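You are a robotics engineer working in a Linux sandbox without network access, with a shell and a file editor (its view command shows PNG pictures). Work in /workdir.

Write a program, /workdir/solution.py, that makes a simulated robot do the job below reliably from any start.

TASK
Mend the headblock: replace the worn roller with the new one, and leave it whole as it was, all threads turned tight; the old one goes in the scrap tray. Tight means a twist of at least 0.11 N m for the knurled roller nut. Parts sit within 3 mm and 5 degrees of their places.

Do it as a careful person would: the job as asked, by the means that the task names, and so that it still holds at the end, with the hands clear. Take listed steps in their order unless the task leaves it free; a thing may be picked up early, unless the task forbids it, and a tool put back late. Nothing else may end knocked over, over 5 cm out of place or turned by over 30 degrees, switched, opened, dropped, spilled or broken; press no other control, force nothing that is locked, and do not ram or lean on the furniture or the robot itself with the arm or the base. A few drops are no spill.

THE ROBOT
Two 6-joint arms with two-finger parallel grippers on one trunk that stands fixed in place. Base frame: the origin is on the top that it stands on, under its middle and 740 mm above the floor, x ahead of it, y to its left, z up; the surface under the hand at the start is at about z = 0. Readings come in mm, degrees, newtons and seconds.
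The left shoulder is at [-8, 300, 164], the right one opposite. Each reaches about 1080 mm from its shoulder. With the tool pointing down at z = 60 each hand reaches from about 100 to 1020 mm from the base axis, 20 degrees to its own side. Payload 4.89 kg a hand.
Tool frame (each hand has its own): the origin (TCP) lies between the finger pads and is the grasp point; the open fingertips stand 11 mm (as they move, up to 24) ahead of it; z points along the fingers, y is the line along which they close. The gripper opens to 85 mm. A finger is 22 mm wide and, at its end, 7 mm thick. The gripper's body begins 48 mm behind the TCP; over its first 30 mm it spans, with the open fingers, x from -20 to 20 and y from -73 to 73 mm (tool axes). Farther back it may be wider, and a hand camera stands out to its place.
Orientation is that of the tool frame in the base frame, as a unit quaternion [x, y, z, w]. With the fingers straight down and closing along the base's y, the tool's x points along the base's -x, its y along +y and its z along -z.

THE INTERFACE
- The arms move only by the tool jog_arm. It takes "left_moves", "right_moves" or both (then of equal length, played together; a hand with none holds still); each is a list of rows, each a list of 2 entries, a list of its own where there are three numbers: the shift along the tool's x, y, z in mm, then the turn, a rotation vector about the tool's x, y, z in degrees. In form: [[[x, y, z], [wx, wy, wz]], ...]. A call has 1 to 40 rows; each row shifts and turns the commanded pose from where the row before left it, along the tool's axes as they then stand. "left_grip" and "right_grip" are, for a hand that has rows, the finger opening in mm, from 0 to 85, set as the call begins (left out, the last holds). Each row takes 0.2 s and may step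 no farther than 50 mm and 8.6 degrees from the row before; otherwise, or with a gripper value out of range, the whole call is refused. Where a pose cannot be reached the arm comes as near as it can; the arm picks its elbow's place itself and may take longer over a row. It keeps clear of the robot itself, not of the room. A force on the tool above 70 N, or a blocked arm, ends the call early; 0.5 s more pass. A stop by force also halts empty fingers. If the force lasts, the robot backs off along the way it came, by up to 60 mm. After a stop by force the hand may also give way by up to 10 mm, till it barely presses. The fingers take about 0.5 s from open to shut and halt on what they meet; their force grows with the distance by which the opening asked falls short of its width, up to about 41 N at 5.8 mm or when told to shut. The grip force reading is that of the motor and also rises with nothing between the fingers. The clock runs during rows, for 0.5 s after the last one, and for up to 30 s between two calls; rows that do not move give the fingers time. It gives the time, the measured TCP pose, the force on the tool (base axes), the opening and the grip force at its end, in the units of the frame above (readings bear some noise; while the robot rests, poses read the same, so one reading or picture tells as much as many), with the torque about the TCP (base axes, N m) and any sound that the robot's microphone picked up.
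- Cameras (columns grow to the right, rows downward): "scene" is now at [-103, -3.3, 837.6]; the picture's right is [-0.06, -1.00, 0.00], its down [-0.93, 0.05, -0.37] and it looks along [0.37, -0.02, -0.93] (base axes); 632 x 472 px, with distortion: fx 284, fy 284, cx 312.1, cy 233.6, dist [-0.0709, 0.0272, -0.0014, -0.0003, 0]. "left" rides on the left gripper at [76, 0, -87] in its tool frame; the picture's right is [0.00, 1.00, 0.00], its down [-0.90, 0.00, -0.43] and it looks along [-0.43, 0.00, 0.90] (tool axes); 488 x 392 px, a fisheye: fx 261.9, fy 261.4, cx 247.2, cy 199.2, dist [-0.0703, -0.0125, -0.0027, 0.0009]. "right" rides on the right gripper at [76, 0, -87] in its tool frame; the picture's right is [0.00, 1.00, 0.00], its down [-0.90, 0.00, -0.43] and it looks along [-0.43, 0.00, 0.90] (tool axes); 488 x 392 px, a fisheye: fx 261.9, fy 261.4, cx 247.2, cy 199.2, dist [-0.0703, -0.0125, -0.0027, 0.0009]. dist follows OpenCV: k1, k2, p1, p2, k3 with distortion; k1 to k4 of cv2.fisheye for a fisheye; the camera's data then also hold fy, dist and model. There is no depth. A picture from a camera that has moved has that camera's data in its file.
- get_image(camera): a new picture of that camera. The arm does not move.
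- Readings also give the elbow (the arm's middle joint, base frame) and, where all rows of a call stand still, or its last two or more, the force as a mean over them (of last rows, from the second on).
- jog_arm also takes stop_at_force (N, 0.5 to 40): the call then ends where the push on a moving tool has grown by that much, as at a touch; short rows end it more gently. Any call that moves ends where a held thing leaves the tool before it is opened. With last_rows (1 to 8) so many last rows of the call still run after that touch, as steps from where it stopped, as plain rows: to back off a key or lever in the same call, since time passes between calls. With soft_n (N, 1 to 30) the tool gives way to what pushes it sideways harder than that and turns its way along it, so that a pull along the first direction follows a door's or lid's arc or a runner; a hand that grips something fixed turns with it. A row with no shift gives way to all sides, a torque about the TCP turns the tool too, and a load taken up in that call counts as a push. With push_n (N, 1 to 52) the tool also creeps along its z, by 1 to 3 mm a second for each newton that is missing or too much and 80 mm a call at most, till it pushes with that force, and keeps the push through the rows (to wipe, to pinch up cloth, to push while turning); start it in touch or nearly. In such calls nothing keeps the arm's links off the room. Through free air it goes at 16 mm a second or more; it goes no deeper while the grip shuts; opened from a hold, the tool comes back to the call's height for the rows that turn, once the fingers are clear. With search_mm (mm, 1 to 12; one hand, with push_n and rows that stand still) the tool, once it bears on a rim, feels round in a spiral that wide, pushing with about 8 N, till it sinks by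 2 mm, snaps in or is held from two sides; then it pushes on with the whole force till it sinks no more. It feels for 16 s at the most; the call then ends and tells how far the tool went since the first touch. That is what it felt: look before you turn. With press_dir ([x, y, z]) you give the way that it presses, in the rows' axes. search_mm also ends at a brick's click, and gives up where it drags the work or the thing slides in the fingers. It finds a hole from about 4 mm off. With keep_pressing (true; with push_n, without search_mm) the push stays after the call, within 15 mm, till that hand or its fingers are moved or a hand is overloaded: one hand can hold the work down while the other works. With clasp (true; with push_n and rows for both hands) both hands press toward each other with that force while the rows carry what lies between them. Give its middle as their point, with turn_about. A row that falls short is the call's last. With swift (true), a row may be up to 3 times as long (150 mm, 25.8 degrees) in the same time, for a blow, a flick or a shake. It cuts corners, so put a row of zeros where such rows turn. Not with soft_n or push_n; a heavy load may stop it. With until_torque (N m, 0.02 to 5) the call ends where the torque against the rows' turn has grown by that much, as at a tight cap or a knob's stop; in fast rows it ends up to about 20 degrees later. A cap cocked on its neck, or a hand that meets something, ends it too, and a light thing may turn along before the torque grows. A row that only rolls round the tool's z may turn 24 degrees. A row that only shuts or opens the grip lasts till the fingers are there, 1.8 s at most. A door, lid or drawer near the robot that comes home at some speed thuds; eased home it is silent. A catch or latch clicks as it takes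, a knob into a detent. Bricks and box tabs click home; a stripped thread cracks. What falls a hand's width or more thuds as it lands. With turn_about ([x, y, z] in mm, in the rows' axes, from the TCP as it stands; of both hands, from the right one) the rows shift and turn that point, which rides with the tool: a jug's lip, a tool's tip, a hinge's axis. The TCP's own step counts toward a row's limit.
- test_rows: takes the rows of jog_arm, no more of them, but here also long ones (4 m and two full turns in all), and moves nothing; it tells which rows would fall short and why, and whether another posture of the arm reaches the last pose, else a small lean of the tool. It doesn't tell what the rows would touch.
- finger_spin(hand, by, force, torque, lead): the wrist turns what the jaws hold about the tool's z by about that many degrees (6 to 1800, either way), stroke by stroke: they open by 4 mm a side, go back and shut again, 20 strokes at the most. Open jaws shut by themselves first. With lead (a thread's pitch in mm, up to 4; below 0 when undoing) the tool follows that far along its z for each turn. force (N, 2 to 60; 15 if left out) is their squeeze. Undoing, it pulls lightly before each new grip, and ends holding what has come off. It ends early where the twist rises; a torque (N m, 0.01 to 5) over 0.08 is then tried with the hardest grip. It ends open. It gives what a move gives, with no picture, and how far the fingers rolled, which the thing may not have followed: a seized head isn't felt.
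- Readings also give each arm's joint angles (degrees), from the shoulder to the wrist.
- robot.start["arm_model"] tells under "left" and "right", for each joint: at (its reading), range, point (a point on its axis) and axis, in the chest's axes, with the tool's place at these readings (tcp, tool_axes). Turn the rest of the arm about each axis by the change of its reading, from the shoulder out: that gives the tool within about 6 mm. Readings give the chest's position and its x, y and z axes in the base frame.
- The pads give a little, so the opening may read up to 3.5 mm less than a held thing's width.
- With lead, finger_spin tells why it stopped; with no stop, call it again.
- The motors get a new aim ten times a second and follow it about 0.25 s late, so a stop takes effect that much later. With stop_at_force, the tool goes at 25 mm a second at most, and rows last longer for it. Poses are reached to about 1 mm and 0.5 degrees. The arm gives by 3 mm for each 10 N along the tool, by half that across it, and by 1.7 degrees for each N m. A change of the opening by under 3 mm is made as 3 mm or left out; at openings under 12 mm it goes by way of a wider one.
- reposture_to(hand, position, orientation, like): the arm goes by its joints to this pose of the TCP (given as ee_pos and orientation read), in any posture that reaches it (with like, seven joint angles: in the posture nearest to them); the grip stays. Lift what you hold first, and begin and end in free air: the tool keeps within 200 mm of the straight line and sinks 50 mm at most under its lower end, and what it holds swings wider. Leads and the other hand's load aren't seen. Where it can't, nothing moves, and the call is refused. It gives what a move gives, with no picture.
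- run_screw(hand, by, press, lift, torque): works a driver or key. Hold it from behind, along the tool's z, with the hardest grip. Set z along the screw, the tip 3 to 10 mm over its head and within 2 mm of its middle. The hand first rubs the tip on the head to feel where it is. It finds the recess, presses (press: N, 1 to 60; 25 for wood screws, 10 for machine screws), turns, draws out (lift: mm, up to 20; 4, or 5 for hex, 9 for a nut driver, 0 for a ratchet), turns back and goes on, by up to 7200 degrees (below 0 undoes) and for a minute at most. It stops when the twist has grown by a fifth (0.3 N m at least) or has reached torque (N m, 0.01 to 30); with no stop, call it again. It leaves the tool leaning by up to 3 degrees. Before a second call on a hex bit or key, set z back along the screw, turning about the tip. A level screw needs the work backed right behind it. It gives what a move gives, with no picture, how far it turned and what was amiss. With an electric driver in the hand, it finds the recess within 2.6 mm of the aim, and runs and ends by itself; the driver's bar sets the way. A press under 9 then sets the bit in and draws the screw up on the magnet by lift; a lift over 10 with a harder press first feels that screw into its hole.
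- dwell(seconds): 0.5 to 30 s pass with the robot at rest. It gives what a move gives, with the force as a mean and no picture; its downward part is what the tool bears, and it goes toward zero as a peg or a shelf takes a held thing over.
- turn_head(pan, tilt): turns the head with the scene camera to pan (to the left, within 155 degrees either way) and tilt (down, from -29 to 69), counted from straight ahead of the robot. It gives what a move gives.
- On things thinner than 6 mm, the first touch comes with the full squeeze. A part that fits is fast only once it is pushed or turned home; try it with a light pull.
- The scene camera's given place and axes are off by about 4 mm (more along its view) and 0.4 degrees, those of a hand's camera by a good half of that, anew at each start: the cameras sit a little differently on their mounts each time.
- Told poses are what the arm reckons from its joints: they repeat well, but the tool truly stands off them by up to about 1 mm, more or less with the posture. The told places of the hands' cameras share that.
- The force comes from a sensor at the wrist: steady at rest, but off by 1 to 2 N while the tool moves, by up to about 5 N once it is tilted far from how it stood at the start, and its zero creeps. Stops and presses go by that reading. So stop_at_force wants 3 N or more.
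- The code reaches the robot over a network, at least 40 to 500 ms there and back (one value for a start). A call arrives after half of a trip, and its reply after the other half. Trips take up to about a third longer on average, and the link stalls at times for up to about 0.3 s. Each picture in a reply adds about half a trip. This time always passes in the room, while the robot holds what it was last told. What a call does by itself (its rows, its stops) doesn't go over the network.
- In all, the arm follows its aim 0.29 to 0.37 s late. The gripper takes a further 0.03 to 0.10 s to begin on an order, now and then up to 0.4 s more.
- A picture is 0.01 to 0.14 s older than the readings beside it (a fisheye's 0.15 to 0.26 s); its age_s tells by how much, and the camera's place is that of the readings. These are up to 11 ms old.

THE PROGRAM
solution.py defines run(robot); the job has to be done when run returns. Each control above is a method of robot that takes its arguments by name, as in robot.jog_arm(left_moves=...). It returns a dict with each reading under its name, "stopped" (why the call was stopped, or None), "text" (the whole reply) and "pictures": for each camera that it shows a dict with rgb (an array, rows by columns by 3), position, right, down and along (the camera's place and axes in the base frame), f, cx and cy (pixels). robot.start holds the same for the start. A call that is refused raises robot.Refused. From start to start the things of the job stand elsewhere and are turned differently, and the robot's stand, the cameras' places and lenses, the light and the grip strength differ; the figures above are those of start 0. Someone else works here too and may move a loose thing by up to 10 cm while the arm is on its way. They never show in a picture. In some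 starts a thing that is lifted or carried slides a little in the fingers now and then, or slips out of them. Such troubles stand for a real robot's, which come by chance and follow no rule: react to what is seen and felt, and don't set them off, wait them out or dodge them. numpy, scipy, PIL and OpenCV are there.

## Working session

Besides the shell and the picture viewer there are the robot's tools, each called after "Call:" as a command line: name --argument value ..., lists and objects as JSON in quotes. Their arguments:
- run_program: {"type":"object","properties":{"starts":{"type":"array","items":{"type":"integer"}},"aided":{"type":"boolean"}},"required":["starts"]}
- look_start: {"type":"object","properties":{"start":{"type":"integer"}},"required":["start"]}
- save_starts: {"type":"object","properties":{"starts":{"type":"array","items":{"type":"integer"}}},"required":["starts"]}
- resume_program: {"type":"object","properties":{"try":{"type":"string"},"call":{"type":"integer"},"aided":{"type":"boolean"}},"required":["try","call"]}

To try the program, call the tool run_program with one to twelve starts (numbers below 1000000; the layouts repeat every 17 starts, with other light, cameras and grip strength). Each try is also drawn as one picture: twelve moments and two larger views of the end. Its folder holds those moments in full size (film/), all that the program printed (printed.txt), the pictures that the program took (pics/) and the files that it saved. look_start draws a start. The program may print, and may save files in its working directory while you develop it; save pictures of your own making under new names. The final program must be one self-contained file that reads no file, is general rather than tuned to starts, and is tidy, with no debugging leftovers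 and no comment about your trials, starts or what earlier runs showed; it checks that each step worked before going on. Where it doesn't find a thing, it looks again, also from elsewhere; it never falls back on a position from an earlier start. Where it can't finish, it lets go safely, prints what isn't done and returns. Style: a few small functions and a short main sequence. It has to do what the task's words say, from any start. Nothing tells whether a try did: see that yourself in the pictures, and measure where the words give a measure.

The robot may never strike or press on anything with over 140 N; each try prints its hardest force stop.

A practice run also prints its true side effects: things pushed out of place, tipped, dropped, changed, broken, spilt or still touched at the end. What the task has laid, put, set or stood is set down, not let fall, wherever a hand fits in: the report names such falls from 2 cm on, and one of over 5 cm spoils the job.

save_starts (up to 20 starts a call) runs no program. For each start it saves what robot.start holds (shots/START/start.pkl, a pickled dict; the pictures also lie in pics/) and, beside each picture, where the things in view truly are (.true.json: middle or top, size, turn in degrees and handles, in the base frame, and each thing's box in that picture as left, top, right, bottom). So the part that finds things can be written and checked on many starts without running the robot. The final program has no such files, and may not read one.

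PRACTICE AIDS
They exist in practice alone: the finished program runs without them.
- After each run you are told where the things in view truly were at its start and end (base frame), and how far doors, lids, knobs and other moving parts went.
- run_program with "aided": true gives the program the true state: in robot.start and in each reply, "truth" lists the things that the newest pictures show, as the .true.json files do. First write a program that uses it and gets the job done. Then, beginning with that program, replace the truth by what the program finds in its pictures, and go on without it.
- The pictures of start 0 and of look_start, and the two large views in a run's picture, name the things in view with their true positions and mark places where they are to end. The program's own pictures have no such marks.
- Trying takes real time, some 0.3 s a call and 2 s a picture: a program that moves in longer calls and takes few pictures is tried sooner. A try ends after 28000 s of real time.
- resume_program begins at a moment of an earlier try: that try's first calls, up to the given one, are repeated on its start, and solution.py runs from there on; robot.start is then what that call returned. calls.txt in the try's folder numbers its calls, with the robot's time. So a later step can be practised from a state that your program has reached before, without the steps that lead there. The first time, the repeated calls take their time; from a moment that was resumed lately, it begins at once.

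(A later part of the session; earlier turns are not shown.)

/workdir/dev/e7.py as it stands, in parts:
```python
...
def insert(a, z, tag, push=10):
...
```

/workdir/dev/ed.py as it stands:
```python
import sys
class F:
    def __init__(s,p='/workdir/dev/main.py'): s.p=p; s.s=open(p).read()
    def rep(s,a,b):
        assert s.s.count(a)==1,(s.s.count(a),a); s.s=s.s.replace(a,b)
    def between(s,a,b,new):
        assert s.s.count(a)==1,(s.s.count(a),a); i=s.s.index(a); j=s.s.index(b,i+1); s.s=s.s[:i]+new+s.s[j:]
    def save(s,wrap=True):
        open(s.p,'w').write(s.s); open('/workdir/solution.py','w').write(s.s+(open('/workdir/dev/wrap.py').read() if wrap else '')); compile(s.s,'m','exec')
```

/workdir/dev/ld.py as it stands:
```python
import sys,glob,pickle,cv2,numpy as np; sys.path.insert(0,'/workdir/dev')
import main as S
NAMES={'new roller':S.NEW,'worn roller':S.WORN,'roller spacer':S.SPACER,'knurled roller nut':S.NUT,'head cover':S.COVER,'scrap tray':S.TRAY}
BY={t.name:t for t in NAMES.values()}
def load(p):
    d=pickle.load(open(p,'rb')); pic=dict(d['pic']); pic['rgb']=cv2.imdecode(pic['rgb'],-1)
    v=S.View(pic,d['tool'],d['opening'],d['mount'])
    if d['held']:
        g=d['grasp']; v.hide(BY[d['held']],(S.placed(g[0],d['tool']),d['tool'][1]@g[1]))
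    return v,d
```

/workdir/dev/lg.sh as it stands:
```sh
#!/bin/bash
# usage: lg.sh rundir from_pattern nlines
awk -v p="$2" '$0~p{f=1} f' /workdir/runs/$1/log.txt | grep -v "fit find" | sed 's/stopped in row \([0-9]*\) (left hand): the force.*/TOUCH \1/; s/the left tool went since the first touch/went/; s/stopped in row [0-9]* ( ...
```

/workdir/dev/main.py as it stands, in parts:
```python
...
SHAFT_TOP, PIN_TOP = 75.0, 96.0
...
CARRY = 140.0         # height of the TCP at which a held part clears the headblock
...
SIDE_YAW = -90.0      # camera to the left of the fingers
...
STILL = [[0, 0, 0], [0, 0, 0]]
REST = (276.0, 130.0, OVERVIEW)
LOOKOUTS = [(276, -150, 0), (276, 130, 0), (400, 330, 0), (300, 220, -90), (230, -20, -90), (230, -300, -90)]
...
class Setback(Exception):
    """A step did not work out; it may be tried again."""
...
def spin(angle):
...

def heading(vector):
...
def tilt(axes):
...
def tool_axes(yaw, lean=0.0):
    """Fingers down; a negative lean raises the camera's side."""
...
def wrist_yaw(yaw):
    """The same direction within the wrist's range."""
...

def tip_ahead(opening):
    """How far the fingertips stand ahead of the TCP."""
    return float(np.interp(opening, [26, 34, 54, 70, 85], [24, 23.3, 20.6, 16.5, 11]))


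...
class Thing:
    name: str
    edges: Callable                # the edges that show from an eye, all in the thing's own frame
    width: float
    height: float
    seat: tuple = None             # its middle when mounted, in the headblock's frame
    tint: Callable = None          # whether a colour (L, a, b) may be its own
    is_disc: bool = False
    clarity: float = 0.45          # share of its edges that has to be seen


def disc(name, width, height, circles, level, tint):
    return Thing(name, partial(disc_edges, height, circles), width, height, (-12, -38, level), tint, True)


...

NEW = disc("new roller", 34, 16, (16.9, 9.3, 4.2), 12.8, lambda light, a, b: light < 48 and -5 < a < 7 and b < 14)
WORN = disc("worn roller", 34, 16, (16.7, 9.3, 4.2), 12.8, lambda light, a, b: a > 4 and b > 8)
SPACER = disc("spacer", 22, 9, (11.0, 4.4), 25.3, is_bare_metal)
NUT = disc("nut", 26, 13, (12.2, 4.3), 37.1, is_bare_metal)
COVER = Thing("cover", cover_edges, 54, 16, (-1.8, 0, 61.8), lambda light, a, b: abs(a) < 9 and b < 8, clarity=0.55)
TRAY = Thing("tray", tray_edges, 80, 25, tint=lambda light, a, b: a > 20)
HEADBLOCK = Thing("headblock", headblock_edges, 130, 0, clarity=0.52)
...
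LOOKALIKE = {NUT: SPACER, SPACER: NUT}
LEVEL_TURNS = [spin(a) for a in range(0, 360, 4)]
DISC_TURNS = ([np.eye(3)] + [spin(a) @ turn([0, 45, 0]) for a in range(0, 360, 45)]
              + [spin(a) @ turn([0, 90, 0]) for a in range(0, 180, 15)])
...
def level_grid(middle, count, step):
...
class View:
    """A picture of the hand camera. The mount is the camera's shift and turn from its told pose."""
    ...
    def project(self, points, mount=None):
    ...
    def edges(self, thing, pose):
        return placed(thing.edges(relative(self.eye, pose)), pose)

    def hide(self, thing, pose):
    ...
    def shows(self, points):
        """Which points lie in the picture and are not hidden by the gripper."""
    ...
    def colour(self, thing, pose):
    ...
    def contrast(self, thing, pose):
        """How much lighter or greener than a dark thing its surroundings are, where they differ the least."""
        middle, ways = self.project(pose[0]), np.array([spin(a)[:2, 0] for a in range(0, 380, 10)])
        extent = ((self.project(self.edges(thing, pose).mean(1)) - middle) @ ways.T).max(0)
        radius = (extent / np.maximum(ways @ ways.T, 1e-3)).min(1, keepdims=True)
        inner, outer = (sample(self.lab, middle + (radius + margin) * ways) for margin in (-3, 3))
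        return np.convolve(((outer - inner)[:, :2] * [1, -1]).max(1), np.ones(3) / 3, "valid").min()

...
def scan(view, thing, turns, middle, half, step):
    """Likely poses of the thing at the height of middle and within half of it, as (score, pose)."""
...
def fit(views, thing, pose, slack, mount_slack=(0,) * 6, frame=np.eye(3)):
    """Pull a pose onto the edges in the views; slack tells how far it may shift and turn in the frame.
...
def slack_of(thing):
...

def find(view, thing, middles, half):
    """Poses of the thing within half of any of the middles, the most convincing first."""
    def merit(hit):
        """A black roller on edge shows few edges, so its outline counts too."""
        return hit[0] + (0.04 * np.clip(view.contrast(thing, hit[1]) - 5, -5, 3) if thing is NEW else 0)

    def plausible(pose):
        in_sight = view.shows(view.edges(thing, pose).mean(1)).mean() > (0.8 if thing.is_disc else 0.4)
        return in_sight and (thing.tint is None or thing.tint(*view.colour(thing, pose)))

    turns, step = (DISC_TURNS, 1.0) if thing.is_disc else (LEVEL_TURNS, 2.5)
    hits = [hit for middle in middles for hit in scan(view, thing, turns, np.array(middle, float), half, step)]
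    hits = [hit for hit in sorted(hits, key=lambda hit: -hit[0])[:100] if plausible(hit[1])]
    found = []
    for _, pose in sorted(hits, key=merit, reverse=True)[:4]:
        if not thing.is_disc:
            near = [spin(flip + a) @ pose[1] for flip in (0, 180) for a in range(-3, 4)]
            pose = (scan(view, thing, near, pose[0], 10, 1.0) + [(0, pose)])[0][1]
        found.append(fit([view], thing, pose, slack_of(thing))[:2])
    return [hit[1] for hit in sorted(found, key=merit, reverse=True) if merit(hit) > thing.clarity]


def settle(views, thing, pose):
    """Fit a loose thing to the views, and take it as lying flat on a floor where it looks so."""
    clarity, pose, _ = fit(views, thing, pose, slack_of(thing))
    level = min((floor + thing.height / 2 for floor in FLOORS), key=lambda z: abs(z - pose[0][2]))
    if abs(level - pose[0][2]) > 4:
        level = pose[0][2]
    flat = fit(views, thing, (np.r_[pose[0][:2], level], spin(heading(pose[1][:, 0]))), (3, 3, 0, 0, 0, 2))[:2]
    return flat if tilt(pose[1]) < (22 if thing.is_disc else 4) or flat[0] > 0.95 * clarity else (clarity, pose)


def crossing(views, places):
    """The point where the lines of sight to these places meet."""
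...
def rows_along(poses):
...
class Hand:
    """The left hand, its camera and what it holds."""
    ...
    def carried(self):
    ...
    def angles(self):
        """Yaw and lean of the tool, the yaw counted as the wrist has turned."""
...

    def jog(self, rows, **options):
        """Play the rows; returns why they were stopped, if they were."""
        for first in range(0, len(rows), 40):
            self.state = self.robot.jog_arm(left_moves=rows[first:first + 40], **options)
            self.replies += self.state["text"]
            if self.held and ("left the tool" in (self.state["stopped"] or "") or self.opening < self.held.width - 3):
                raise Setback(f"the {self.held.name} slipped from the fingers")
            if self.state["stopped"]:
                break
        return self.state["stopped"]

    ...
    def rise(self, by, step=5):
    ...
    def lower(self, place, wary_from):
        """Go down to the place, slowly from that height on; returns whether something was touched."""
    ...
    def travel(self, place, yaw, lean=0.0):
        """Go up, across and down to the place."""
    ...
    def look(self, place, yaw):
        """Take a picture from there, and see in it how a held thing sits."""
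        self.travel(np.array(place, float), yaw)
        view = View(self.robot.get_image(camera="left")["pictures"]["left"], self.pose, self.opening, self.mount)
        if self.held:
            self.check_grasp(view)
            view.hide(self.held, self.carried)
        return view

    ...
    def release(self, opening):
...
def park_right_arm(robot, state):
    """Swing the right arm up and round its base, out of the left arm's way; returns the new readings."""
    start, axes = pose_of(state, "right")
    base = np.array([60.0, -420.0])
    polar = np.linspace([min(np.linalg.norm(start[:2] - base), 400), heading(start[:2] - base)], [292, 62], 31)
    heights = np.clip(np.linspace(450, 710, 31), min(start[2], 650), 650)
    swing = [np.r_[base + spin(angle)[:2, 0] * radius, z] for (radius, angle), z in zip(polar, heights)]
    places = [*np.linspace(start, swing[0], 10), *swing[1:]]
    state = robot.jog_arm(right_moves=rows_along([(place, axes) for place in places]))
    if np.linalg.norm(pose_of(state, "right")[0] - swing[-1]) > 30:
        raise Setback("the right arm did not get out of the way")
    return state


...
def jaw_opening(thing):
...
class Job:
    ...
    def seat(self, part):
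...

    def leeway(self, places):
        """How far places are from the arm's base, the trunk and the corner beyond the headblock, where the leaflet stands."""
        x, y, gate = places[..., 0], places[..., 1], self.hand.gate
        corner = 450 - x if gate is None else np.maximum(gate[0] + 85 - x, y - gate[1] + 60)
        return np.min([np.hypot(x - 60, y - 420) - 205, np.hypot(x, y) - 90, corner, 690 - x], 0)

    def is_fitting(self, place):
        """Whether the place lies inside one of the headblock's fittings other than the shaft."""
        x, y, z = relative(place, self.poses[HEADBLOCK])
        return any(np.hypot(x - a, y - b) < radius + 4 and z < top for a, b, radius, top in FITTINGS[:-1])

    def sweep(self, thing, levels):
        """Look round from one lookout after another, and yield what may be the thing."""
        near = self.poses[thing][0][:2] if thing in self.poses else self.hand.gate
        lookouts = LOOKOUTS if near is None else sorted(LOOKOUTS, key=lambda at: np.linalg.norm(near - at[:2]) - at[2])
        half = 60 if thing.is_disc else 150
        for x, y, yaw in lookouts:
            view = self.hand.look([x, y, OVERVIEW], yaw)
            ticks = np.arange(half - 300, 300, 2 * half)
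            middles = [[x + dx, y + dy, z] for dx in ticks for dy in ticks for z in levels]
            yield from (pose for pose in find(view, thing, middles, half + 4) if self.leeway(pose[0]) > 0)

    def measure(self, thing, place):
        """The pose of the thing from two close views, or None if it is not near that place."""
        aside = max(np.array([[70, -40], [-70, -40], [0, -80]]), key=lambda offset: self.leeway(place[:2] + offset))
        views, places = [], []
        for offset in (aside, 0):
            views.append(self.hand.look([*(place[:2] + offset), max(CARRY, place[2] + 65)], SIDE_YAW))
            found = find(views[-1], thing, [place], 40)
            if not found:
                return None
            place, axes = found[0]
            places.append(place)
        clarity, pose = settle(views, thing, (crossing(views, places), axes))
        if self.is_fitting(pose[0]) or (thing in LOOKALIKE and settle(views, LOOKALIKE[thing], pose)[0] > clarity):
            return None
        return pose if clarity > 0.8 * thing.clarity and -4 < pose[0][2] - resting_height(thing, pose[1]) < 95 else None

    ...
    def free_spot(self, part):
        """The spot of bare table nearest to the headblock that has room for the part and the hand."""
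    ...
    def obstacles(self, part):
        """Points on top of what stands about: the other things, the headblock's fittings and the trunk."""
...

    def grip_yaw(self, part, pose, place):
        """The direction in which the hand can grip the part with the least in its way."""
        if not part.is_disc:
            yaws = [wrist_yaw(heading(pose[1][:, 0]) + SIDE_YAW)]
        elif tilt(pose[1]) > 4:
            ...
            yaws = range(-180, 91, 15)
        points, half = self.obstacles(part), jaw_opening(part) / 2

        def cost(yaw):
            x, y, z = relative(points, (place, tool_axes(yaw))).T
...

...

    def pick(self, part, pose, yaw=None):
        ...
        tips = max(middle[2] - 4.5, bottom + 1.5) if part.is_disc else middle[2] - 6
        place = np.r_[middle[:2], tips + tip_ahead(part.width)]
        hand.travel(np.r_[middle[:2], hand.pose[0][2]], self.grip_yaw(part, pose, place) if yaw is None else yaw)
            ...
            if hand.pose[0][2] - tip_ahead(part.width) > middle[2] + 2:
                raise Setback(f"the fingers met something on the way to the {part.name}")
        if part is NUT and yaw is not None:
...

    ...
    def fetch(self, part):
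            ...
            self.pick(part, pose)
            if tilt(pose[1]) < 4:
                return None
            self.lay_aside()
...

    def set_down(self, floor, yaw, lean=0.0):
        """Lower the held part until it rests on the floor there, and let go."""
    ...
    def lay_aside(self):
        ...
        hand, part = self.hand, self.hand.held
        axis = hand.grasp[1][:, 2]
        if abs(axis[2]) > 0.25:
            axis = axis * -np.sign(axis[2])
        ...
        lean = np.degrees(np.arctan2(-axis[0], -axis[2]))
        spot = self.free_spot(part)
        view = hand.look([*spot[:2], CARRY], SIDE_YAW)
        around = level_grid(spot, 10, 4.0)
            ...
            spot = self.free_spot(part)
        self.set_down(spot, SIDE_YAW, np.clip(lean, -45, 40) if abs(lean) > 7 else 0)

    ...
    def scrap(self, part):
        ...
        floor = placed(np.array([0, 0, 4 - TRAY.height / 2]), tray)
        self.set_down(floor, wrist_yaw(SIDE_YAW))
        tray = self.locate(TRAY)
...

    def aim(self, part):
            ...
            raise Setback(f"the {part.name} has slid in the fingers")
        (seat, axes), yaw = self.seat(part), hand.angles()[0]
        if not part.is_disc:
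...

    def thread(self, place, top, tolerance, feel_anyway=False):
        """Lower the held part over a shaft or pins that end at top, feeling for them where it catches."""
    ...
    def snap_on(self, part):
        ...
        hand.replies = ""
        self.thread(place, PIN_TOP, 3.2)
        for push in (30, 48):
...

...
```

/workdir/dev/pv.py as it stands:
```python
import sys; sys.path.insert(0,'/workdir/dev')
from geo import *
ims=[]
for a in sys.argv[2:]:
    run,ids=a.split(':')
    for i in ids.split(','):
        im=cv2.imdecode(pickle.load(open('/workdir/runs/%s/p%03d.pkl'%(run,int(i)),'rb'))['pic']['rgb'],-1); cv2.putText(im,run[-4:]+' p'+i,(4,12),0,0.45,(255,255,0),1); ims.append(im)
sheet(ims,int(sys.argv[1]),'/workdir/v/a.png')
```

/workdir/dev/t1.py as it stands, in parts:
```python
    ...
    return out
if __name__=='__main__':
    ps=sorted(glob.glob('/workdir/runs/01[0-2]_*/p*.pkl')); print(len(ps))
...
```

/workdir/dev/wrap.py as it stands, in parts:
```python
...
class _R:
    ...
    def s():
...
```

```bash
cd /workdir && python3 dev/pv.py 3 013_start35:14,17,18 013_start38:27,28,39; grep -A8 "p28 " runs/013_start38/log.txt | cut -c1-120;  dev/lg.sh 013_start35 "step scrap" 16 | tail -8; grep -A4 " p14 " runs/013_start35/log.txt | cut -c1-120
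```

```text
#122 p28 400,330,274 yaw 0
    fit find spacer q0.81 494.1,279.8,18.7 tilt 41.0 hd -179.5 err -34.9,-128.2,13.7 T0 
    fit find spacer q0.71 480.2,284.4,41.7 tilt 4.4 hd 5.7 err -48.8,-123.6,36.7 T0 
    fit find spacer q0.69 689.4,355.0,42.8 tilt 45.4 hd -0.1 err 160.4,-53.0,37.8 T0 
    fit find spacer q0.69 689.4,387.9,43.3 tilt 43.0 hd 0.1 err 160.4,-20.1,38.3 T0 
  #123 jog t487 424.0,240.4,140.3 F -0,0,0 w38.0 
#124 p29 424,240,140 yaw -90
    fit find spacer q0.88 493.2,281.0,22.5 tilt 4.8 hd -0.3 err -35.8,-127.0,17.5 T0 
  #125 jog t489 493.4,280.6,139.6 F 0,0,-0 w38.0 
  #68 jog t364 201.2,-207.0,65.0 F 2,4,1 w33.5 left_g=0
  #69 jog t367 201.1,-207.4,98.4 F 1,3,-2 w33.5 
  #70 jog t371 276.4,129.7,275.6 F -0,0,-0 w33.5 
#71 p13 276,130,276 yaw -0
    grasp worn roller q0.68 -0.1,-0.2,19.0 tilt 2.9 
  #72 jog t381 590.7,56.7,141.1 F 0,0,-0 w33.5 
#73 p14 591,57,141 yaw -90
    grasp worn roller q0.71 -1.8,-1.4,19.0 tilt 2.7 
#73 p14 591,57,141 yaw -90
    grasp worn roller q0.71 -1.8,-1.4,19.0 tilt 2.7 
  #74 jog t383 622.5,57.1,140.8 F -0,0,-0 w33.5 
#75 p15 622,57,141 yaw -90
    grasp worn roller q0.72 -1.5,-1.5,19.0 tilt 3.0 
```

View /workdir/v/a.png

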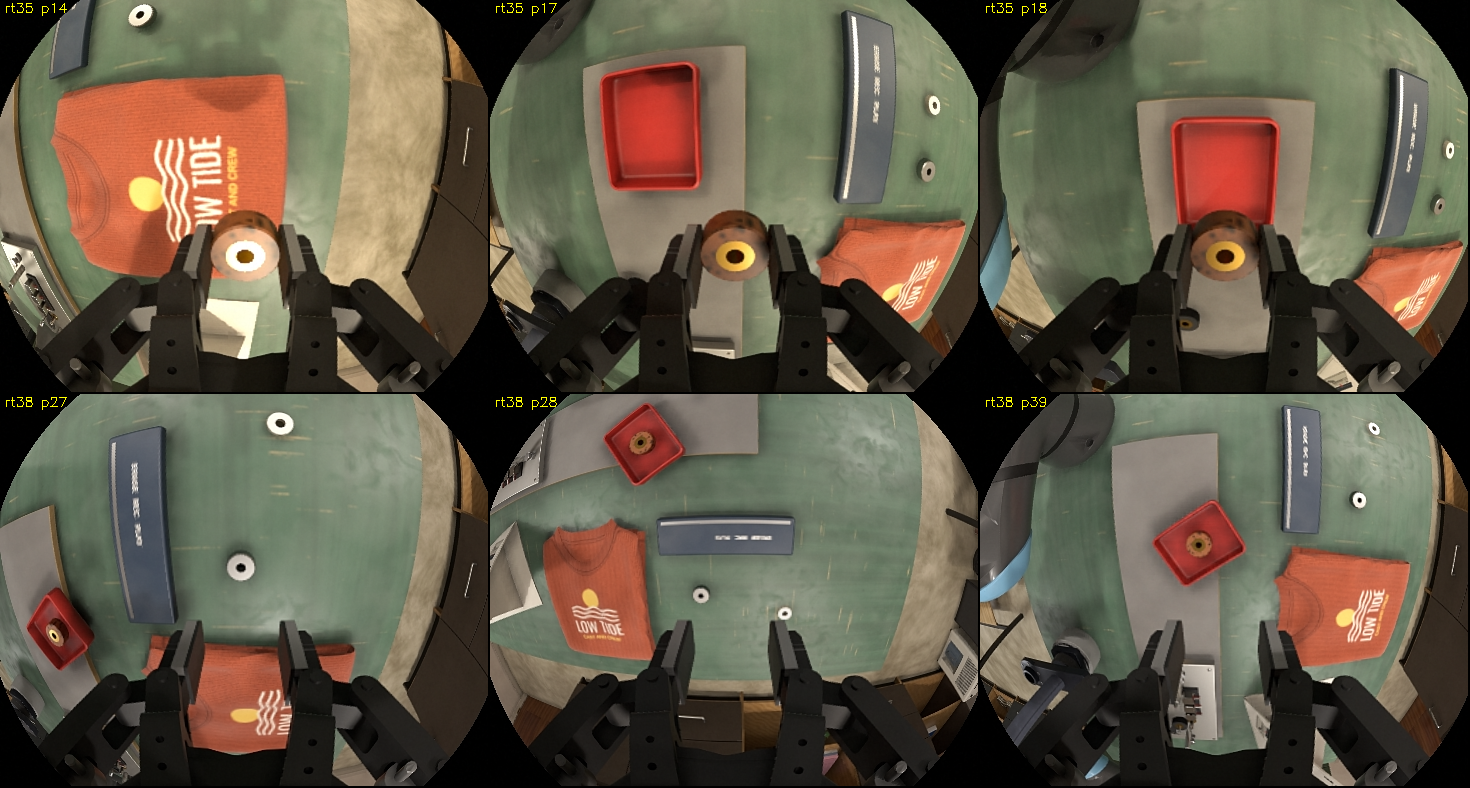

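```bash
cd /workdir && for s in 34 40; do grep -v "fit find" runs/013_start$s/log.txt | grep -B7 "cover slipped" | cut -c1-140 ; done; grep -v "fit find" runs/013_start34/log.txt | grep -B9 "met something" | cut -c1-120; for s in 44 45; do W=200 dev/lg.sh 013_start$s "step snap_on" 200 | grep -B13 -m1 "does not go on" | sed 's/push_n=9 search=3//'| cut -c1-180; done
```

```text
    fit settle cover q0.81 399.9,262.8,8.0 tilt 0.0 hd -0.1 err -2.1,0.8,0.0 T0 
  #156 jog t720 399.9,262.7,140.6 F 0,-1,1 w38.4 
  #157 jog t721 399.7,262.7,139.3 F -0,-0,0 w67.5 left_g=67
  #158 jog t726 400.1,262.7,34.7 F 0,-0,1 w67.5 stop_a=7
  #159 jog t729 399.5,262.8,23.2 F 0,-0,1 w67.5 stop_a=6
  #160 jog t731 399.5,262.7,23.3 F 0,-0,1 w54.1 left_g=0
  #161 jog t733 399.4,262.7,53.4 F 0,-0,0 w0.0  stopped in row 8 (left hand): the held thing left the tool; the commanded pose is now the me
!! SETBACK the cover slipped from the fingers
  #15 jog t49 214.9,-171.2,164.9 F 0,-0,1 w85.2 
  #16 jog t50 214.8,-171.2,164.8 F 0,-0,0 w67.3 left_g=67
  #17 jog t53 215.0,-171.4,121.8 F 0,-0,0 w67.3 stop_a=7
  #18 jog t56 215.3,-170.5,108.7 F 0,-0,0 w67.3 stop_a=6
  #19 jog t58 213.6,-170.8,108.9 F -6,1,1 w53.9 left_g=0
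  #20 jog t61 214.9,-170.4,144.4 F 0,-1,-1 w53.9  heard: pop
  #21 jog t65 407.0,265.8,139.7 F 0,-0,0 w0.0  heard: thud stopped in row 16 (left hand): the held thing left the tool; the commanded pose i
!! SETBACK the cover slipped from the fingers
  #174 jog t764 398.4,262.8,140.4 F 1,-1,0 w38.1 
#175 p41 398,263,140 yaw -90
    fit settle cover q0.80 397.9,262.8,9.0 tilt 3.0 hd 0.8 err -2.1,-0.2,1.0 T0 
    fit settle cover q0.80 397.5,263.0,8.0 tilt 0.0 hd 0.8 err -2.5,-0.0,0.0 T0 
  #176 jog t767 397.4,262.7,140.2 F 0,-1,0 w38.1 
  #177 jog t768 397.3,263.7,140.2 F 0,-1,0 w66.9 left_g=67
  #178 jog t773 397.6,263.4,34.7 F 0,-1,1 w66.9 stop_a=7
  #179 jog t775 398.5,263.9,32.6 F -0,-0,3 w67.2 stop_a=6 stopped in row 6 (left hand): the force on the tool changed by
  #180 jog t776 397.5,263.4,33.9 F 0,-0,1 w66.9 
!! SETBACK the fingers met something on the way to the cover
  #176 jog t746 392.2,430.1,57.7 F -0,-0,-1 w53.8 
  #177 jog t751 151.5,-167.9,165.6 F -1,-0,0 w53.8 
#178 p40 152,-168,166 yaw -91
    grasp cover q0.60 0.1,-1.1,14.7 tilt 4.0 
    fit aim headblock q0.82 212.6,-169.4,33.2 tilt 0.0 hd -0.8 err -1.4,-0.4,-22.8 T0 
  #179 jog t753 212.4,-170.0,140.3 F -1,0,0 w53.8 
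  #180 jog t755 212.0,-168.6,122.7 F 0,0,-1 w53.8 stop_a=7
  #181 jog t758 212.0,-169.4,114.2 F 0,-1,2 w53.8 stop_a=6 TOUCH 9
  #182 jog t763 211.7,-169.8,114.2 F 0,1,1 w53.8  went: [-0.3, -0.4, 0.0] : it sank and bears again, or is held from two sides; the commanded pose is now the measured one
  #183 jog t768 212.3,-169.1,114.1 F -2,-0,1 w53.8  went: [0.6, 0.6, 0.1] : it sank and bears again, or is held from two sides; the commanded pose is now the measured one
  #184 jog t772 211.8,-169.8,114.1 F -0,0,0 w53.8  went: [-0.5, -0.5, 0.1] : it sank and bears again, or is held from two sides; the commanded pose is now the measured one
  #185 jog t777 212.2,-169.1,114.1 F 0,-1,1 w53.8  went: [0.2, 0.7, 0.1] : it sank and bears again, or is held from two sides; the commanded pose is now the measured one
  #186 jog t782 212.3,-169.7,114.1 F -0,0,2 w53.8  went: [0.3, -0.5, 0.0] : it sank and bears again, or is held from two sides; the commanded pose is now the measured one
!! SETBACK the cover does not go on
  #161 jog t756 405.1,271.9,58.0 F 0,-0,-2 w54.1 
  #162 jog t761 153.2,-166.5,163.7 F 1,-0,-2 w54.1 
#163 p36 153,-166,164 yaw -90
    grasp cover q0.62 0.6,1.5,14.8 tilt 2.8 
    fit aim headblock q0.74 214.6,-166.8,33.2 tilt 0.0 hd -0.5 err 0.6,1.2,-22.8 T0 
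  #164 jog t764 211.7,-167.4,139.7 F -0,-0,-1 w54.1 
  #165 jog t766 211.5,-166.6,122.8 F 0,0,-1 w54.1 stop_a=7
  #166 jog t768 212.3,-167.5,113.8 F 1,0,0 w54.1 stop_a=6 TOUCH 9
  #167 jog t773 212.8,-167.9,114.0 F 0,0,-1 w54.1  went: [0.4, -0.6, 0.1] : it sank and bears again, or is held from two sides; the commanded pose is now the measured one
  #168 jog t779 212.0,-167.2,113.7 F 1,0,1 w54.1  went: [-0.5, 0.6, 0.1] : it sank and bears again, or is held from two sides; the commanded pose is now the measured one
  #169 jog t784 212.6,-167.8,113.7 F -0,0,0 w54.1  went: [0.6, -0.3, 0.1] : it sank and bears again, or is held from two sides; the commanded pose is now the measured one
  #170 jog t790 212.1,-167.8,113.7 F 1,1,1 w54.1  went: [-0.6, -0.1, 0.0] : it sank and bears again, or is held from two sides; the commanded pose is now the measured one
  #171 jog t794 212.6,-167.4,113.7 F 0,-1,-0 w54.1  went: [0.6, 0.6, 0.1] : it sank and bears again, or is held from two sides; the commanded pose is now the measured one
!! SETBACK the cover does not go on
```

```bash
cd /workdir && dev/lg.sh 013_start34 "met something" 9 | grep settle; for d in runs/01[23]_*; do awk '/step snap_on/{f=1} f' $d/log.txt | grep -E "grasp cover|stop_a=6|push_n=(30|48)|fit confirm" | awk '/grasp/{printf "g[%s t%s] ",$4,$6} /stop_a=6/{split($4,a,","); if(a[3]>100) printf "touch %s ",a[3]} /push_n/{split($4,a,","); printf "push %s%s ",a[3],(/snap/?" SNAP":"")} /confirm/{split($5,a,","); printf "conf %s z%s t%s ",$4,a[3],$7}'; echo; done | grep . | cut -c1-230;  grep -A5 " p13 " runs/013_start35/log.txt | cut -c1-100
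```

```text
g[-0.3,1.5,15.6 t0.0] touch 112.0 push 110.4 SNAP conf q0.83 z95.7 t0.5 
g[-0.6,0.8,15.1 t0.4] touch 111.5 push 110.2 SNAP conf q0.84 z95.2 t0.5 
g[-0.0,-2.1,15.4 t0.0] touch 111.4 push 110.1 SNAP conf q0.83 z95.5 t0.1 
g[-0.4,0.3,13.9 t0.4] touch 115.2 push 107.7 SNAP conf q0.86 z95.7 t0.3 
g[-0.6,1.4,15.4 t0.2] touch 111.7 push 110.4 SNAP conf q0.85 z94.8 t0.4 
g[-0.7,1.7,14.5 t0.2] touch 110.9 push 109.5 SNAP conf q0.82 z95.5 t0.4 
g[-0.6,2.0,14.8 t0.1] touch 110.9 push 109.6 SNAP conf q0.83 z94.8 t0.5 
g[0.1,-1.1,14.7 t4.0] touch 114.2 g[-0.0,-1.0,14.7 t3.4] g[0.2,-0.9,14.2 t0.4] touch 110.4 push 108.9 SNAP conf q0.80 z95.5 t0.4 
g[0.6,1.5,14.8 t2.8] touch 113.8 g[0.2,1.6,14.8 t2.0] g[5.4,1.4,14.8 t2.8] g[-0.9,2.4,14.8 t0.3] g[2.0,1.9,14.9 t4.9] touch 123.8 push 111.1 SNAP conf q0.87 z95.2 t0.6 
g[-1.1,-0.9,14.5 t0.5] touch 110.5 push 109.4 SNAP conf q0.84 z95.3 t0.5 
g[-0.7,1.1,14.6 t0.2] touch 111.1 push 109.9 SNAP conf q0.85 z96.1 t0.6 
#71 p13 276,130,276 yaw -0
    grasp worn roller q0.68 -0.1,-0.2,19.0 tilt 2.9 
    fit find tray q0.89 212.8,241.8,33.2 tilt 3.1 hd 90.2 err -2.2,-3.2,5.2 T0 
    fit find tray q0.88 212.7,241.1,35.0 tilt 2.2 hd 90.2 err -2.3,-3.9,7.0 T0 
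    fit find tray q0.91 552.2,97.4,23.3 tilt 0.5 hd 0.9 err 337.2,-147.6,-4.7 T0 
    fit find tray q0.92 519.7,96.8,50.1 tilt 0.5 hd 1.2 err 304.7,-148.2,22.1 T0 
```

```bash
cd /workdir && cp dev/main.py solution.py && cat >> solution.py <<'E'

def run(robot):
    h=Hand(robot); out=open('log.txt','w'); first=True
    for x,y in ((215,246),(190,236),(170,250),(150,200),(215,280),(150,130),(120,-60)):
        line=''
        for yaw in (-180,-150,-120,-90,-60,-30,0,30,60,90):
            p0=h.pose; a0=h.angles()[0]
            poses=[p0]+[(p0[0]+(np.array([x,y,140.])-p0[0])*t,tool_axes(a0+(yaw-a0)*t)) for t in (.25,.5,.75,1)]+[(np.array([x,y,z*1.]),tool_axes(yaw)) for z in (100,60,50,44,38,25)]
            r=robot.test_rows(left_moves=rows_along(poses))
            t=r['text']
            if first and yaw in(-90,0): print(list(r),t[:600],file=out)
            import re
            m=re.findall(r'rows? (\d+)',t)
            line+=' %d:%s'%(yaw,m[0] if m else 'ok')
        first=False
        print(x,y,line,file=out,flush=True)
E
cd dev; cat > t3.py <<'E'
from ld import *
for run in sorted(glob.glob('/workdir/runs/01[023]_*')):
    T=[];H=[]
    for p in sorted(glob.glob(run+'/p*.pkl'))[:30:2]:
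        v,d=load(p); t=d['truth'].get('scrap tray')
        if t and v.shows(np.array([t['centre']],float))[0]:
            T.append(v.colour(S.TRAY,(np.array(t['centre'],float),S.spin(t['turn'] if 'turn' in t else t.get('yaw',0)))))
        t=d['truth'].get('crew t-shirt')
        if t and v.shows(np.array([t['centre']],float))[0]: H.append(v.colour(S.TRAY,(np.array(t['centre'],float)-[30,0,0],np.eye(3))))
    T,H=np.array(T),np.array(H)
    print(run[-11:],'tray %.2f-%.2f'%(min(T[:,2]/T[:,1]),max(T[:,2]/T[:,1])),'shirt %.2f-%.2f'%(min(H[:,2]/H[:,1]),max(H[:,2]/H[:,1])) if len(H) else '',end=' | ')
E
python3 t3.py
```

```text
010_start19 tray 0.59-0.63 shirt 0.89-1.13 | 010_start20 tray 0.56-0.65 shirt 0.91-1.49 | 010_start30 tray 0.67-0.74 shirt 1.03-1.80 | 012_start25 tray 0.62-0.73 shirt 0.96-1.84 | Traceback (most recent call last):
  File "/workdir/dev/t3.py", line 11, in <module>
    print(run[-11:],'tray %.2f-%.2f'%(min(T[:,2]/T[:,1]),max(T[:,2]/T[:,1])),'shirt %.2f-%.2f'%(min(H[:,2]/H[:,1]),max(H[:,2]/H[:,1])) if len(H) else '',end=' | ')
                                          ~^^^^^
IndexError: too many indices for array: array is 1-dimensional, but 2 were indexed
```

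Call:
resume_program --try "013_start35" --call 82

```text
start 35: the program ran to its end; ended at 424 s after 70 calls; force stops 0; side effects: hb old is still touched; picture: runs/014_start35/film.png
truly, at the start (base frame, mm): new roller middle [165.0, 58.0, 23.0], turned -92.0 degrees; head cover middle [213.0, -170.0, 95.0], turned -90.0 degrees; worn roller middle [203.0, -208.0, 46.0], turned -90.0 degrees; scrap tray top [215.0, 245.0, 19.0], turned -90.0 degrees; crew t-shirt middle [509.0, 40.0, 11.0], its own corners (two of the hem, then the upper outer ends) [[389.0, 16.0, 11.0], [389.0, 83.0, 8.0], [480.0, 112.0, 9.0], [477.0, -33.0, 11.0]], the middle of its top edge [385.0, 39.0, 7.0], 26% lying open; headblock leaflet middle [493.0, -324.0, 133.0], turned -95.0 degrees; headblock board middle [215.0, 0.0, 8.0], turned -90.0 degrees; headblock middle [215.0, -170.0, 56.0], turned -90.0 degrees; scrap tray middle [215.0, 245.0, 28.0], turned -90.0 degrees
truly, at the end (base frame, mm): new roller middle [165.0, 58.0, 23.0], turned -92.0 degrees; roller spacer middle [497.0, 286.0, 5.0], turned -150.0 degrees; knurled roller nut middle [497.0, 209.0, 7.0], turned -148.0 degrees; head cover middle [405.0, 266.0, 8.0], turned -90.0 degrees; worn roller middle [214.0, 246.0, 121.0], turned -150.0 degrees; scrap tray top [215.0, 245.0, 19.0], turned -90.0 degrees; scrap tray middle [215.0, 245.0, 28.0], turned -90.0 degrees; headblock board middle [215.0, 0.0, 8.0], turned -90.0 degrees; crew t-shirt middle [509.0, 40.0, 11.0], its own corners (two of the hem, then the upper outer ends) [[389.0, 16.0, 11.0], [389.0, 83.0, 8.0], [480.0, 112.0, 9.0], [477.0, -33.0, 11.0]], the middle of its top edge [385.0, 39.0, 7.0], 26% lying open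; headblock middle [214.0, -170.0, 56.0], turned -90.0 degrees
```

```bash
cd /workdir && cut -c1-700 runs/014_start35/log.txt; cd dev; sed -i 's/    T,H=np.array(T),np.array(H)/    T,H=np.array(T),np.array(H)\n    if not len(T): continue/; s/01\[023\]_/013_/' t3.py; python3 t3.py
```

```text
['stopped', 'text', 'left hand would fall short', 'pictures'] left hand would fall short: row 9, 10 (row 9: the arm would meet the robot's body; short by 6.0 mm and 0.0 degrees; no clear posture reaches the last pose from here; it does with the tool turned by [0.0, 15.0, 0.0] degrees about the base axes)
['stopped', 'text', 'left hand would fall short', 'pictures'] left hand would fall short: row 9, 10 (row 9: the arm would meet the robot's body; short by 8.0 mm and 0.0 degrees; no clear posture reaches the last pose from here; it does with the tool turned by [0.0, 15.0, 0.0] degrees about the base axes)
215 246  -180:9 -150:9 -120:9 -90:9 -60:9 -30:9 0:9 30:9 60:9 90:9
190 236  -180:8 -150:7 -120:8 -90:7 -60:7 -30:6 0:6 30:8 60:8 90:7
170 250  -180:6 -150:6 -120:5 -90:5 -60:6 -30:5 0:5 30:6 60:5 90:5
150 200  -180:10 -150:10 -120:10 -90:10 -60:10 -30:10 0:10 30:10 60:10 90:10
215 280  -180:5 -150:6 -120:6 -90:6 -60:6 -30:5 0:5 30:6 60:6 90:6
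150 130  -180:ok -150:ok -120:ok -90:ok -60:ok -30:ok 0:ok 30:ok 60:ok 90:ok
120 -60  -180:ok -150:ok -120:ok -90:ok -60:ok -30:ok 0:ok 30:ok 60:ok 90:ok
013_start34 tray 0.67-0.72 shirt 0.97-1.24 | 013_start35 tray 0.67-0.75 shirt 0.98-1.16 | 013_start36 tray 0.46-0.64 shirt 0.93-2.25 | 013_start38 tray 0.59-0.67 shirt 0.87-1.15 | 013_start39 tray 0.60-0.72 shirt 0.89-0.90 | 013_start40 tray 0.62-0.70 shirt 0.93-0.94 | 013_start41 tray 0.57-0.70 shirt 0.89-1.04 | 013_start43 tray 0.60-0.67 shirt 0.97-1.54 | 013_start44 tray 0.66-0.71 shirt 0.91-1.18 | 013_start45 tray 0.57-0.68 shirt 0.65-0.90 | 013_start46 tray 0.65-0.71 shirt 0.94-10.98 | 013_start48 tray 0.66-0.74 shirt 0.96-1.00 | 
```

```bash
cd /workdir && cp dev/main.py solution.py && cat >> solution.py <<'E'

def run(robot):
    import re
    h=Hand(robot); out=open('log.txt','w')
    for hd in (-55,-15):
      for r_ in (120,150,180,210,240):
        line=''
        x,y=np.array([60,420])+spin(hd)[:2,0]*r_
        for lean in (0,-8,-15,-22,-30,-40):
            p0=h.pose; a0=h.angles()[0]; yaw=hd
            poses=[p0]+[(p0[0]+(np.array([x,y,140.])-p0[0])*t,tool_axes(a0+(yaw-a0)*t,lean*t)) for t in (.25,.5,.75,1)]+[(np.array([x,y,z*1.]),tool_axes(yaw,lean)) for z in (100,60,44,22)]
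            t=robot.test_rows(left_moves=rows_along(poses))['text']
            m=re.findall(r'rows? (\d+)',t)
            line+=' %d:%s'%(lean,m[0] if m else 'ok')
        print(hd,r_,line,file=out,flush=True)
    print(robot.start['arm_model']['left']['point'][:2] if 'arm_model' in robot.start else '',file=out)
E
```

```text
(no output)
```

Call:
resume_program --try "013_start35" --call 82

```text
start 35: the program ran to its end; ended at 420 s after 60 calls; force stops 0; side effects: hb old is still touched; picture: runs/015_start35/film.png
truly, at the start (base frame, mm): new roller middle [165.0, 58.0, 23.0], turned -92.0 degrees; head cover middle [213.0, -170.0, 95.0], turned -90.0 degrees; worn roller middle [203.0, -208.0, 46.0], turned -90.0 degrees; scrap tray top [215.0, 245.0, 19.0], turned -90.0 degrees; crew t-shirt middle [509.0, 40.0, 11.0], its own corners (two of the hem, then the upper outer ends) [[389.0, 16.0, 11.0], [389.0, 83.0, 8.0], [480.0, 112.0, 9.0], [477.0, -33.0, 11.0]], the middle of its top edge [385.0, 39.0, 7.0], 26% lying open; headblock leaflet middle [493.0, -324.0, 133.0], turned -95.0 degrees; headblock board middle [215.0, 0.0, 8.0], turned -90.0 degrees; headblock middle [215.0, -170.0, 56.0], turned -90.0 degrees; scrap tray middle [215.0, 245.0, 28.0], turned -90.0 degrees
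truly, at the end (base frame, mm): new roller middle [165.0, 58.0, 23.0], turned -92.0 degrees; roller spacer middle [497.0, 286.0, 5.0], turned -150.0 degrees; knurled roller nut middle [497.0, 209.0, 7.0], turned -148.0 degrees; head cover middle [405.0, 266.0, 8.0], turned -90.0 degrees; worn roller middle [214.0, 246.0, 121.0], turned -150.0 degrees; scrap tray top [215.0, 245.0, 19.0], turned -90.0 degrees; scrap tray middle [215.0, 245.0, 28.0], turned -90.0 degrees; headblock board middle [215.0, 0.0, 8.0], turned -90.0 degrees; crew t-shirt middle [509.0, 40.0, 11.0], its own corners (two of the hem, then the upper outer ends) [[389.0, 16.0, 11.0], [389.0, 83.0, 8.0], [480.0, 112.0, 9.0], [477.0, -33.0, 11.0]], the middle of its top edge [385.0, 39.0, 7.0], 26% lying open; headblock middle [214.0, -170.0, 56.0], turned -90.0 degrees
```

```bash
cd /workdir && cut -c1-200 runs/015_start35/log.txt
```

```text
-55 120  0:2 -8:2 -15:3 -22:3 -30:4 -40:6
-55 150  0:2 -8:3 -15:4 -22:ok -30:ok -40:ok
-55 180  0:4 -8:7 -15:ok -22:ok -30:ok -40:ok
-55 210  0:6 -8:ok -15:ok -22:ok -30:ok -40:ok
-55 240  0:8 -8:ok -15:ok -22:ok -30:ok -40:ok
-15 120  0:2 -8:2 -15:2 -22:3 -30:4 -40:6
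-15 150  0:2 -8:3 -15:4 -22:ok -30:ok -40:ok
-15 180  0:3 -8:7 -15:ok -22:ok -30:ok -40:ok
-15 210  0:6 -8:ok -15:ok -22:ok -30:ok -40:ok
-15 240  0:8 -8:ok -15:ok -22:ok -30:ok -40:ok
[[60.0, 420.0, 0.0], [-15.8, 304.7, 0.0]]
```

```bash
cd /workdir && cat > dev/e1.py <<'E'
import sys; sys.path.insert(0,'/workdir/dev')
from ed import F
f=F()
f.rep('''REST = (''','''LEFT_BASE, RIGHT_BASE = np.array([60.0, 420.0]), np.array([60.0, -420.0])
REST = (''')
f.rep('''def tip_ahead(''','''def reaching_in(place, yaw):
    """Yaw and lean for work at the place; near the arm's own base the wrist has to lean away from it."""
    way = place[:2] - LEFT_BASE
    return (yaw, 0.0) if np.linalg.norm(way) > 255 else (heading(way), 0.22 * (np.linalg.norm(way) - 270))


def tip_ahead(''')
f.rep('''    clarity: float = 0.45          # share of its edges that has to be seen
''','''    shade: int = 0                 # 1 if lighter than what it lies on, -1 if darker
    clarity: float = 0.45          # share of its edges that has to be seen
''')
f.rep('''def disc(name, width, height, circles, level, tint):
    return Thing(name, partial(disc_edges, height, circles), width, height, (-12, -38, level), tint, True)
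''','''def disc(name, width, height, circles, level, tint, shade=0):
    return Thing(name, partial(disc_edges, height, circles), width, height, (-12, -38, level), tint, True, shade)


def is_black(light, a, b):
    return light < 48 and -5 < a < 7 and b < 14
''')
f.rep("12.8, lambda light, a, b: light < 48 and -5 < a < 7 and b < 14)","12.8, is_black, -1)")
f.rep("25.3, is_bare_metal)","25.3, is_bare_metal, 1)"); f.rep("37.1, is_bare_metal)","37.1, is_bare_metal, 1)")
f.rep("tint=lambda light, a, b: a > 20)","tint=lambda light, a, b: a > 20 and b < 0.87 * a)")
f.rep('''"""How much lighter or greener than a dark thing its surroundings are, where they differ the least."""''','''"""How far the thing stands out by its shade, or by not being green, where its outline is the faintest."""''')
f.rep("((outer - inner)[:, :2] * [1, -1])","((inner - outer)[:, :2] * [thing.shade, 1])")
f.between('def find(view','def settle(','''def distinct(view, hits, merit, apart):
    """The hits by merit, less those that the view shows closer than apart to a better one."""
    kept = []
    for hit in sorted(hits, key=merit, reverse=True):
        way = (hit[1][0] - view.eye) / np.linalg.norm(hit[1][0] - view.eye)
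        if all(np.linalg.norm(np.cross(way, pose[0] - view.eye)) > apart for _, pose in kept):
            kept.append(hit)
    return kept


def find(view, thing, middles, half):
    """Poses of the thing within half of any of the middles, the most convincing first."""
    def in_sight(pose):
        return view.shows(view.edges(thing, pose).mean(1)).mean()

    def merit(hit):
        bonus = 0.04 * np.clip(view.contrast(thing, hit[1]) - 5, -5, 3) if thing.shade else 0
        return hit[0] + bonus - 0.5 * max(0.8 - in_sight(hit[1]), 0)

    turns, step = (DISC_TURNS, 1.0) if thing.is_disc else (LEVEL_TURNS, 2.5)
    hits = [hit for middle in middles for hit in scan(view, thing, turns, np.array(middle, float), half, step)]
    hits = [(score, pose) for score, pose in sorted(hits, key=lambda hit: -hit[0])[:200]
            if (in_sight(pose) > 0.75 or not thing.is_disc) and thing.tint(*view.colour(thing, pose))]
    found = []
    for _, pose in distinct(view, hits, merit, 4)[:8 if thing.is_disc else 4]:
        if not thing.is_disc:
            near = [spin(flip + a) @ pose[1] for flip in (0, 180) for a in range(-3, 4)]
            pose = (scan(view, thing, near, pose[0], 10, 1.0) + [(0, pose)])[0][1]
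        found.append(fit([view], thing, pose, slack_of(thing))[:2])
    return [hit[1] for hit in distinct(view, found, merit, 0.7 * thing.width) if merit(hit) > thing.clarity]


''')
f.rep("    tint: Callable = None          # whether","    tint: Callable = lambda *_: True    # whether")
f.rep('''        self.travel(np.array(place, float), yaw)
        view = View(''','''        way = place[:2] - LEFT_BASE
        self.travel(np.r_[LEFT_BASE + way * max(215 / np.linalg.norm(way), 1), place[2]], yaw)
        view = View(''')
f.rep('''    def jog(self, rows''','''    def levelling_lean(self):
        """The lean of the tool at which the held thing would lie level."""
        axis = self.grasp[1][:, 2]
        if abs(axis[2]) > 0.25:
            axis = axis * -np.sign(axis[2])
        elif (self.pose[1] @ axis)[0] > 0:
            axis = -axis
        return np.degrees(np.arctan2(-axis[0], -axis[2]))

    def jog(self, rows''')
f.between('''        axis = hand.grasp[1][:, 2]
''','        spot = self.free_spot(part)\n        view','')
f.rep('''        self.set_down(spot, SIDE_YAW, np.clip(''','''        lean = hand.levelling_lean()
        self.set_down(spot, SIDE_YAW, np.clip(''')
f.rep('''    base = np.array([60.0, -420.0])
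    polar = np.linspace([min(np.linalg.norm(start[:2] - base), 400), heading(start[:2] - base)], [292, 62], 31)
''','''    way = start[:2] - RIGHT_BASE
    polar = np.linspace([min(np.linalg.norm(way), 400), heading(way)], [292, 62], 31)
''')
f.rep("np.r_[base + spin(angle)","np.r_[RIGHT_BASE + spin(angle)")
f.between('    def leeway(self','    def is_fitting','''    def leeway(self, places):
        """How far places are from the robot's bases, the table's edge and the corner where the leaflet stands."""
        x, y, gate = places[..., 0], places[..., 1], self.hand.gate
        corner = 450 - x if gate is None else np.maximum(gate[0] + 85 - x, y - gate[1] + 60)
        left, right = (np.hypot(x - a, y - b) for a, b in (LEFT_BASE, RIGHT_BASE))
        return np.min([left - 150, 900 - left, right - 130, np.hypot(x, y) - 90, corner, 690 - x], 0)

''')
f.between('''        near = self.poses[thing][0][:2] if thing''','''        half = 60 if''','''        near = self.poses[thing][0][:2] if thing in self.poses else self.hand.gate
        lookouts = LOOKOUTS if near is None else sorted(LOOKOUTS, key=lambda at: np.linalg.norm(near - at[:2]) - at[2])
        if thing in self.poses and self.leeway(near) > 40:
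            lookouts = [(*near, 0), *lookouts]
''')
f.rep('''            place, axes = found[0]
            places.append(place)
        clarity, pose = settle(views, thing, (crossing(views, places), axes))
        if self.is_fitting(pose[0]) or (thing in LOOKALIKE and settle(views, LOOKALIKE[thing], pose)[0] > clarity):
            return None
''','''            place, axes = min(found, key=lambda pose: np.linalg.norm(pose[0] - place))
            places.append(place)
        clarity, pose = settle(views, thing, (crossing(views, places), axes))
        other = LOOKALIKE.get(thing)
        if other in self.poses and other not in self.mounted and np.linalg.norm(self.poses[other][0] - pose[0]) < 12:
            return None
        if self.is_fitting(pose[0]) or (other and settle(views, other, pose)[0] > clarity + 0.04):
            return None
''')
f.between('''        place = np.r_[middle[:2], tips + tip_ahead''','''                raise Setback(f"the fingers met''','''        heading_and_lean = (self.grip_yaw(part, pose, tips) if yaw is None else yaw), 0.0
        if part.is_disc and tilt(axes) < 4:
            heading_and_lean = reaching_in(middle, heading_and_lean[0])
        place = np.r_[middle[:2], tips] - tip_ahead(part.width) * tool_axes(*heading_and_lean)[:, 2]
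        hand.travel(np.r_[place[:2], hand.pose[0][2]], *heading_and_lean)
        hand.release(jaw_opening(part))
        if hand.lower(place, place[2] + 12):
            hand.rise(1.5)
            if hand.pose[0][2] - place[2] > middle[2] + 2 - tips:
''')
f.s=f.s.replace('heading_and_lean','angles')
f.rep("    def grip_yaw(self, part, pose, place):","    def grip_yaw(self, part, pose, tips):")
f.rep('''        points, half = self.obstacles(part), jaw_opening(part) / 2
''','''        points, half = self.obstacles(part), jaw_opening(part) / 2
        place = np.r_[pose[0][:2], tips + tip_ahead(part.width)]
''')
f.rep('''            if tilt(pose[1]) < 4:
                return None''','''            if tilt(self.hand.grasp[1]) < 4:
                return None''')
f.rep("self.set_down(floor, wrist_yaw(SIDE_YAW))","self.set_down(floor, *reaching_in(floor, SIDE_YAW))")
f.between("        (seat, axes), yaw = self.seat(part), hand.angles()[0]","        return place\n",'''        (seat, axes), yaw, lean = self.seat(part), hand.angles()[0], 0.0
        if not part.is_disc:
            yaw, lean = wrist_yaw(yaw + heading(axes[:, 0]) - heading(hand.carried[1][:, 0])), hand.levelling_lean()
        place = seat - tool_axes(yaw, lean) @ hand.grasp[0]
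        hand.travel(np.r_[place[:2], CARRY], yaw, lean)
''')
f.rep("self.thread(place, PIN_TOP, 3.2)","self.thread(place, PIN_TOP, 5.5)")
f.save()
E
python3 dev/e1.py; cd dev; cat > t2.py <<'E'
from ld import *
from multiprocessing import Pool
def one(p):
  v,d=load(p); x,y,z=d['tool'][0]; out=[]
  for name,th in NAMES.items():
    t=d['truth'].get(name)
    if not t or d['held']==th.name or (d['held'] and th is not S.TRAY) or t['centre'][2]>45: continue
    c=np.array(t['centre'],float)
    if not v.shows(S.level_grid(c,1,th.width/3)).all(): continue
    if z>250 and max(abs(c[0]-x),abs(c[1]-y))<290:
        half=60 if th.is_disc else 150
        ticks=np.arange(half-300,300,2*half); f=S.find(v,th,[[x+a,y+b,th.height/2+c_] for a in ticks for b in ticks for c_ in (11.3,38)],half+4)
    elif z<250 and np.hypot(c[0]-x,c[1]-y)<100: f=S.find(v,th,[c+[10,-10,8]],40)
    else: continue
    hit=[np.linalg.norm(v.project(q[0])-v.project(c))<(8 if th.is_disc else 14) for q in f]
    out.append((p[-20:-4],z>250,name,hit.index(True) if True in hit else -1,len(hit)))
  return out
if __name__=='__main__':
    ps=sorted(glob.glob('/workdir/runs/01[23]_*/p*.pkl')); ps=[p for p in ps if int(p[-7:-4])<66]
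    with Pool(2) as P: r=sum(P.map(one,ps,chunksize=2),[])
    from collections import Counter
    for name in NAMES:
      for ov in (True,False):
        R=[x for x in r if x[1]==ov and x[2]==name]
        print(name[:10],'ov' if ov else 'cl',len(R),'ranks',sorted(Counter(x[3] for x in R).items()),'avg n %.1f'%np.mean([x[4] for x in R]),[x[0][7:] for x in R if x[3]<0][:6])
E
time OMP_NUM_THREADS=1 OPENBLAS_NUM_THREADS=1 python3 t2.py
```

```text
new roller ov 41 ranks [(-1, 1), (0, 38), (1, 2)] avg n 2.3 ['rt25/p001']
new roller cl 44 ranks [(0, 44)] avg n 1.0 []
worn rolle ov 26 ranks [(0, 25), (1, 1)] avg n 2.3 []
worn rolle cl 72 ranks [(0, 72)] avg n 1.2 []
roller spa ov 11 ranks [(0, 4), (1, 7)] avg n 2.9 []
roller spa cl 34 ranks [(0, 34)] avg n 1.0 []
knurled ro ov 14 ranks [(0, 12), (1, 2)] avg n 2.4 []
knurled ro cl 67 ranks [(0, 66), (1, 1)] avg n 1.0 []
head cover ov 13 ranks [(0, 13)] avg n 1.2 []
head cover cl 75 ranks [(0, 75)] avg n 1.0 []
scrap tray ov 44 ranks [(0, 44)] avg n 1.1 []
scrap tray cl 78 ranks [(0, 78)] avg n 1.0 []
real	5m1.584s
user	9m48.408s
sys	0m2.543s
```

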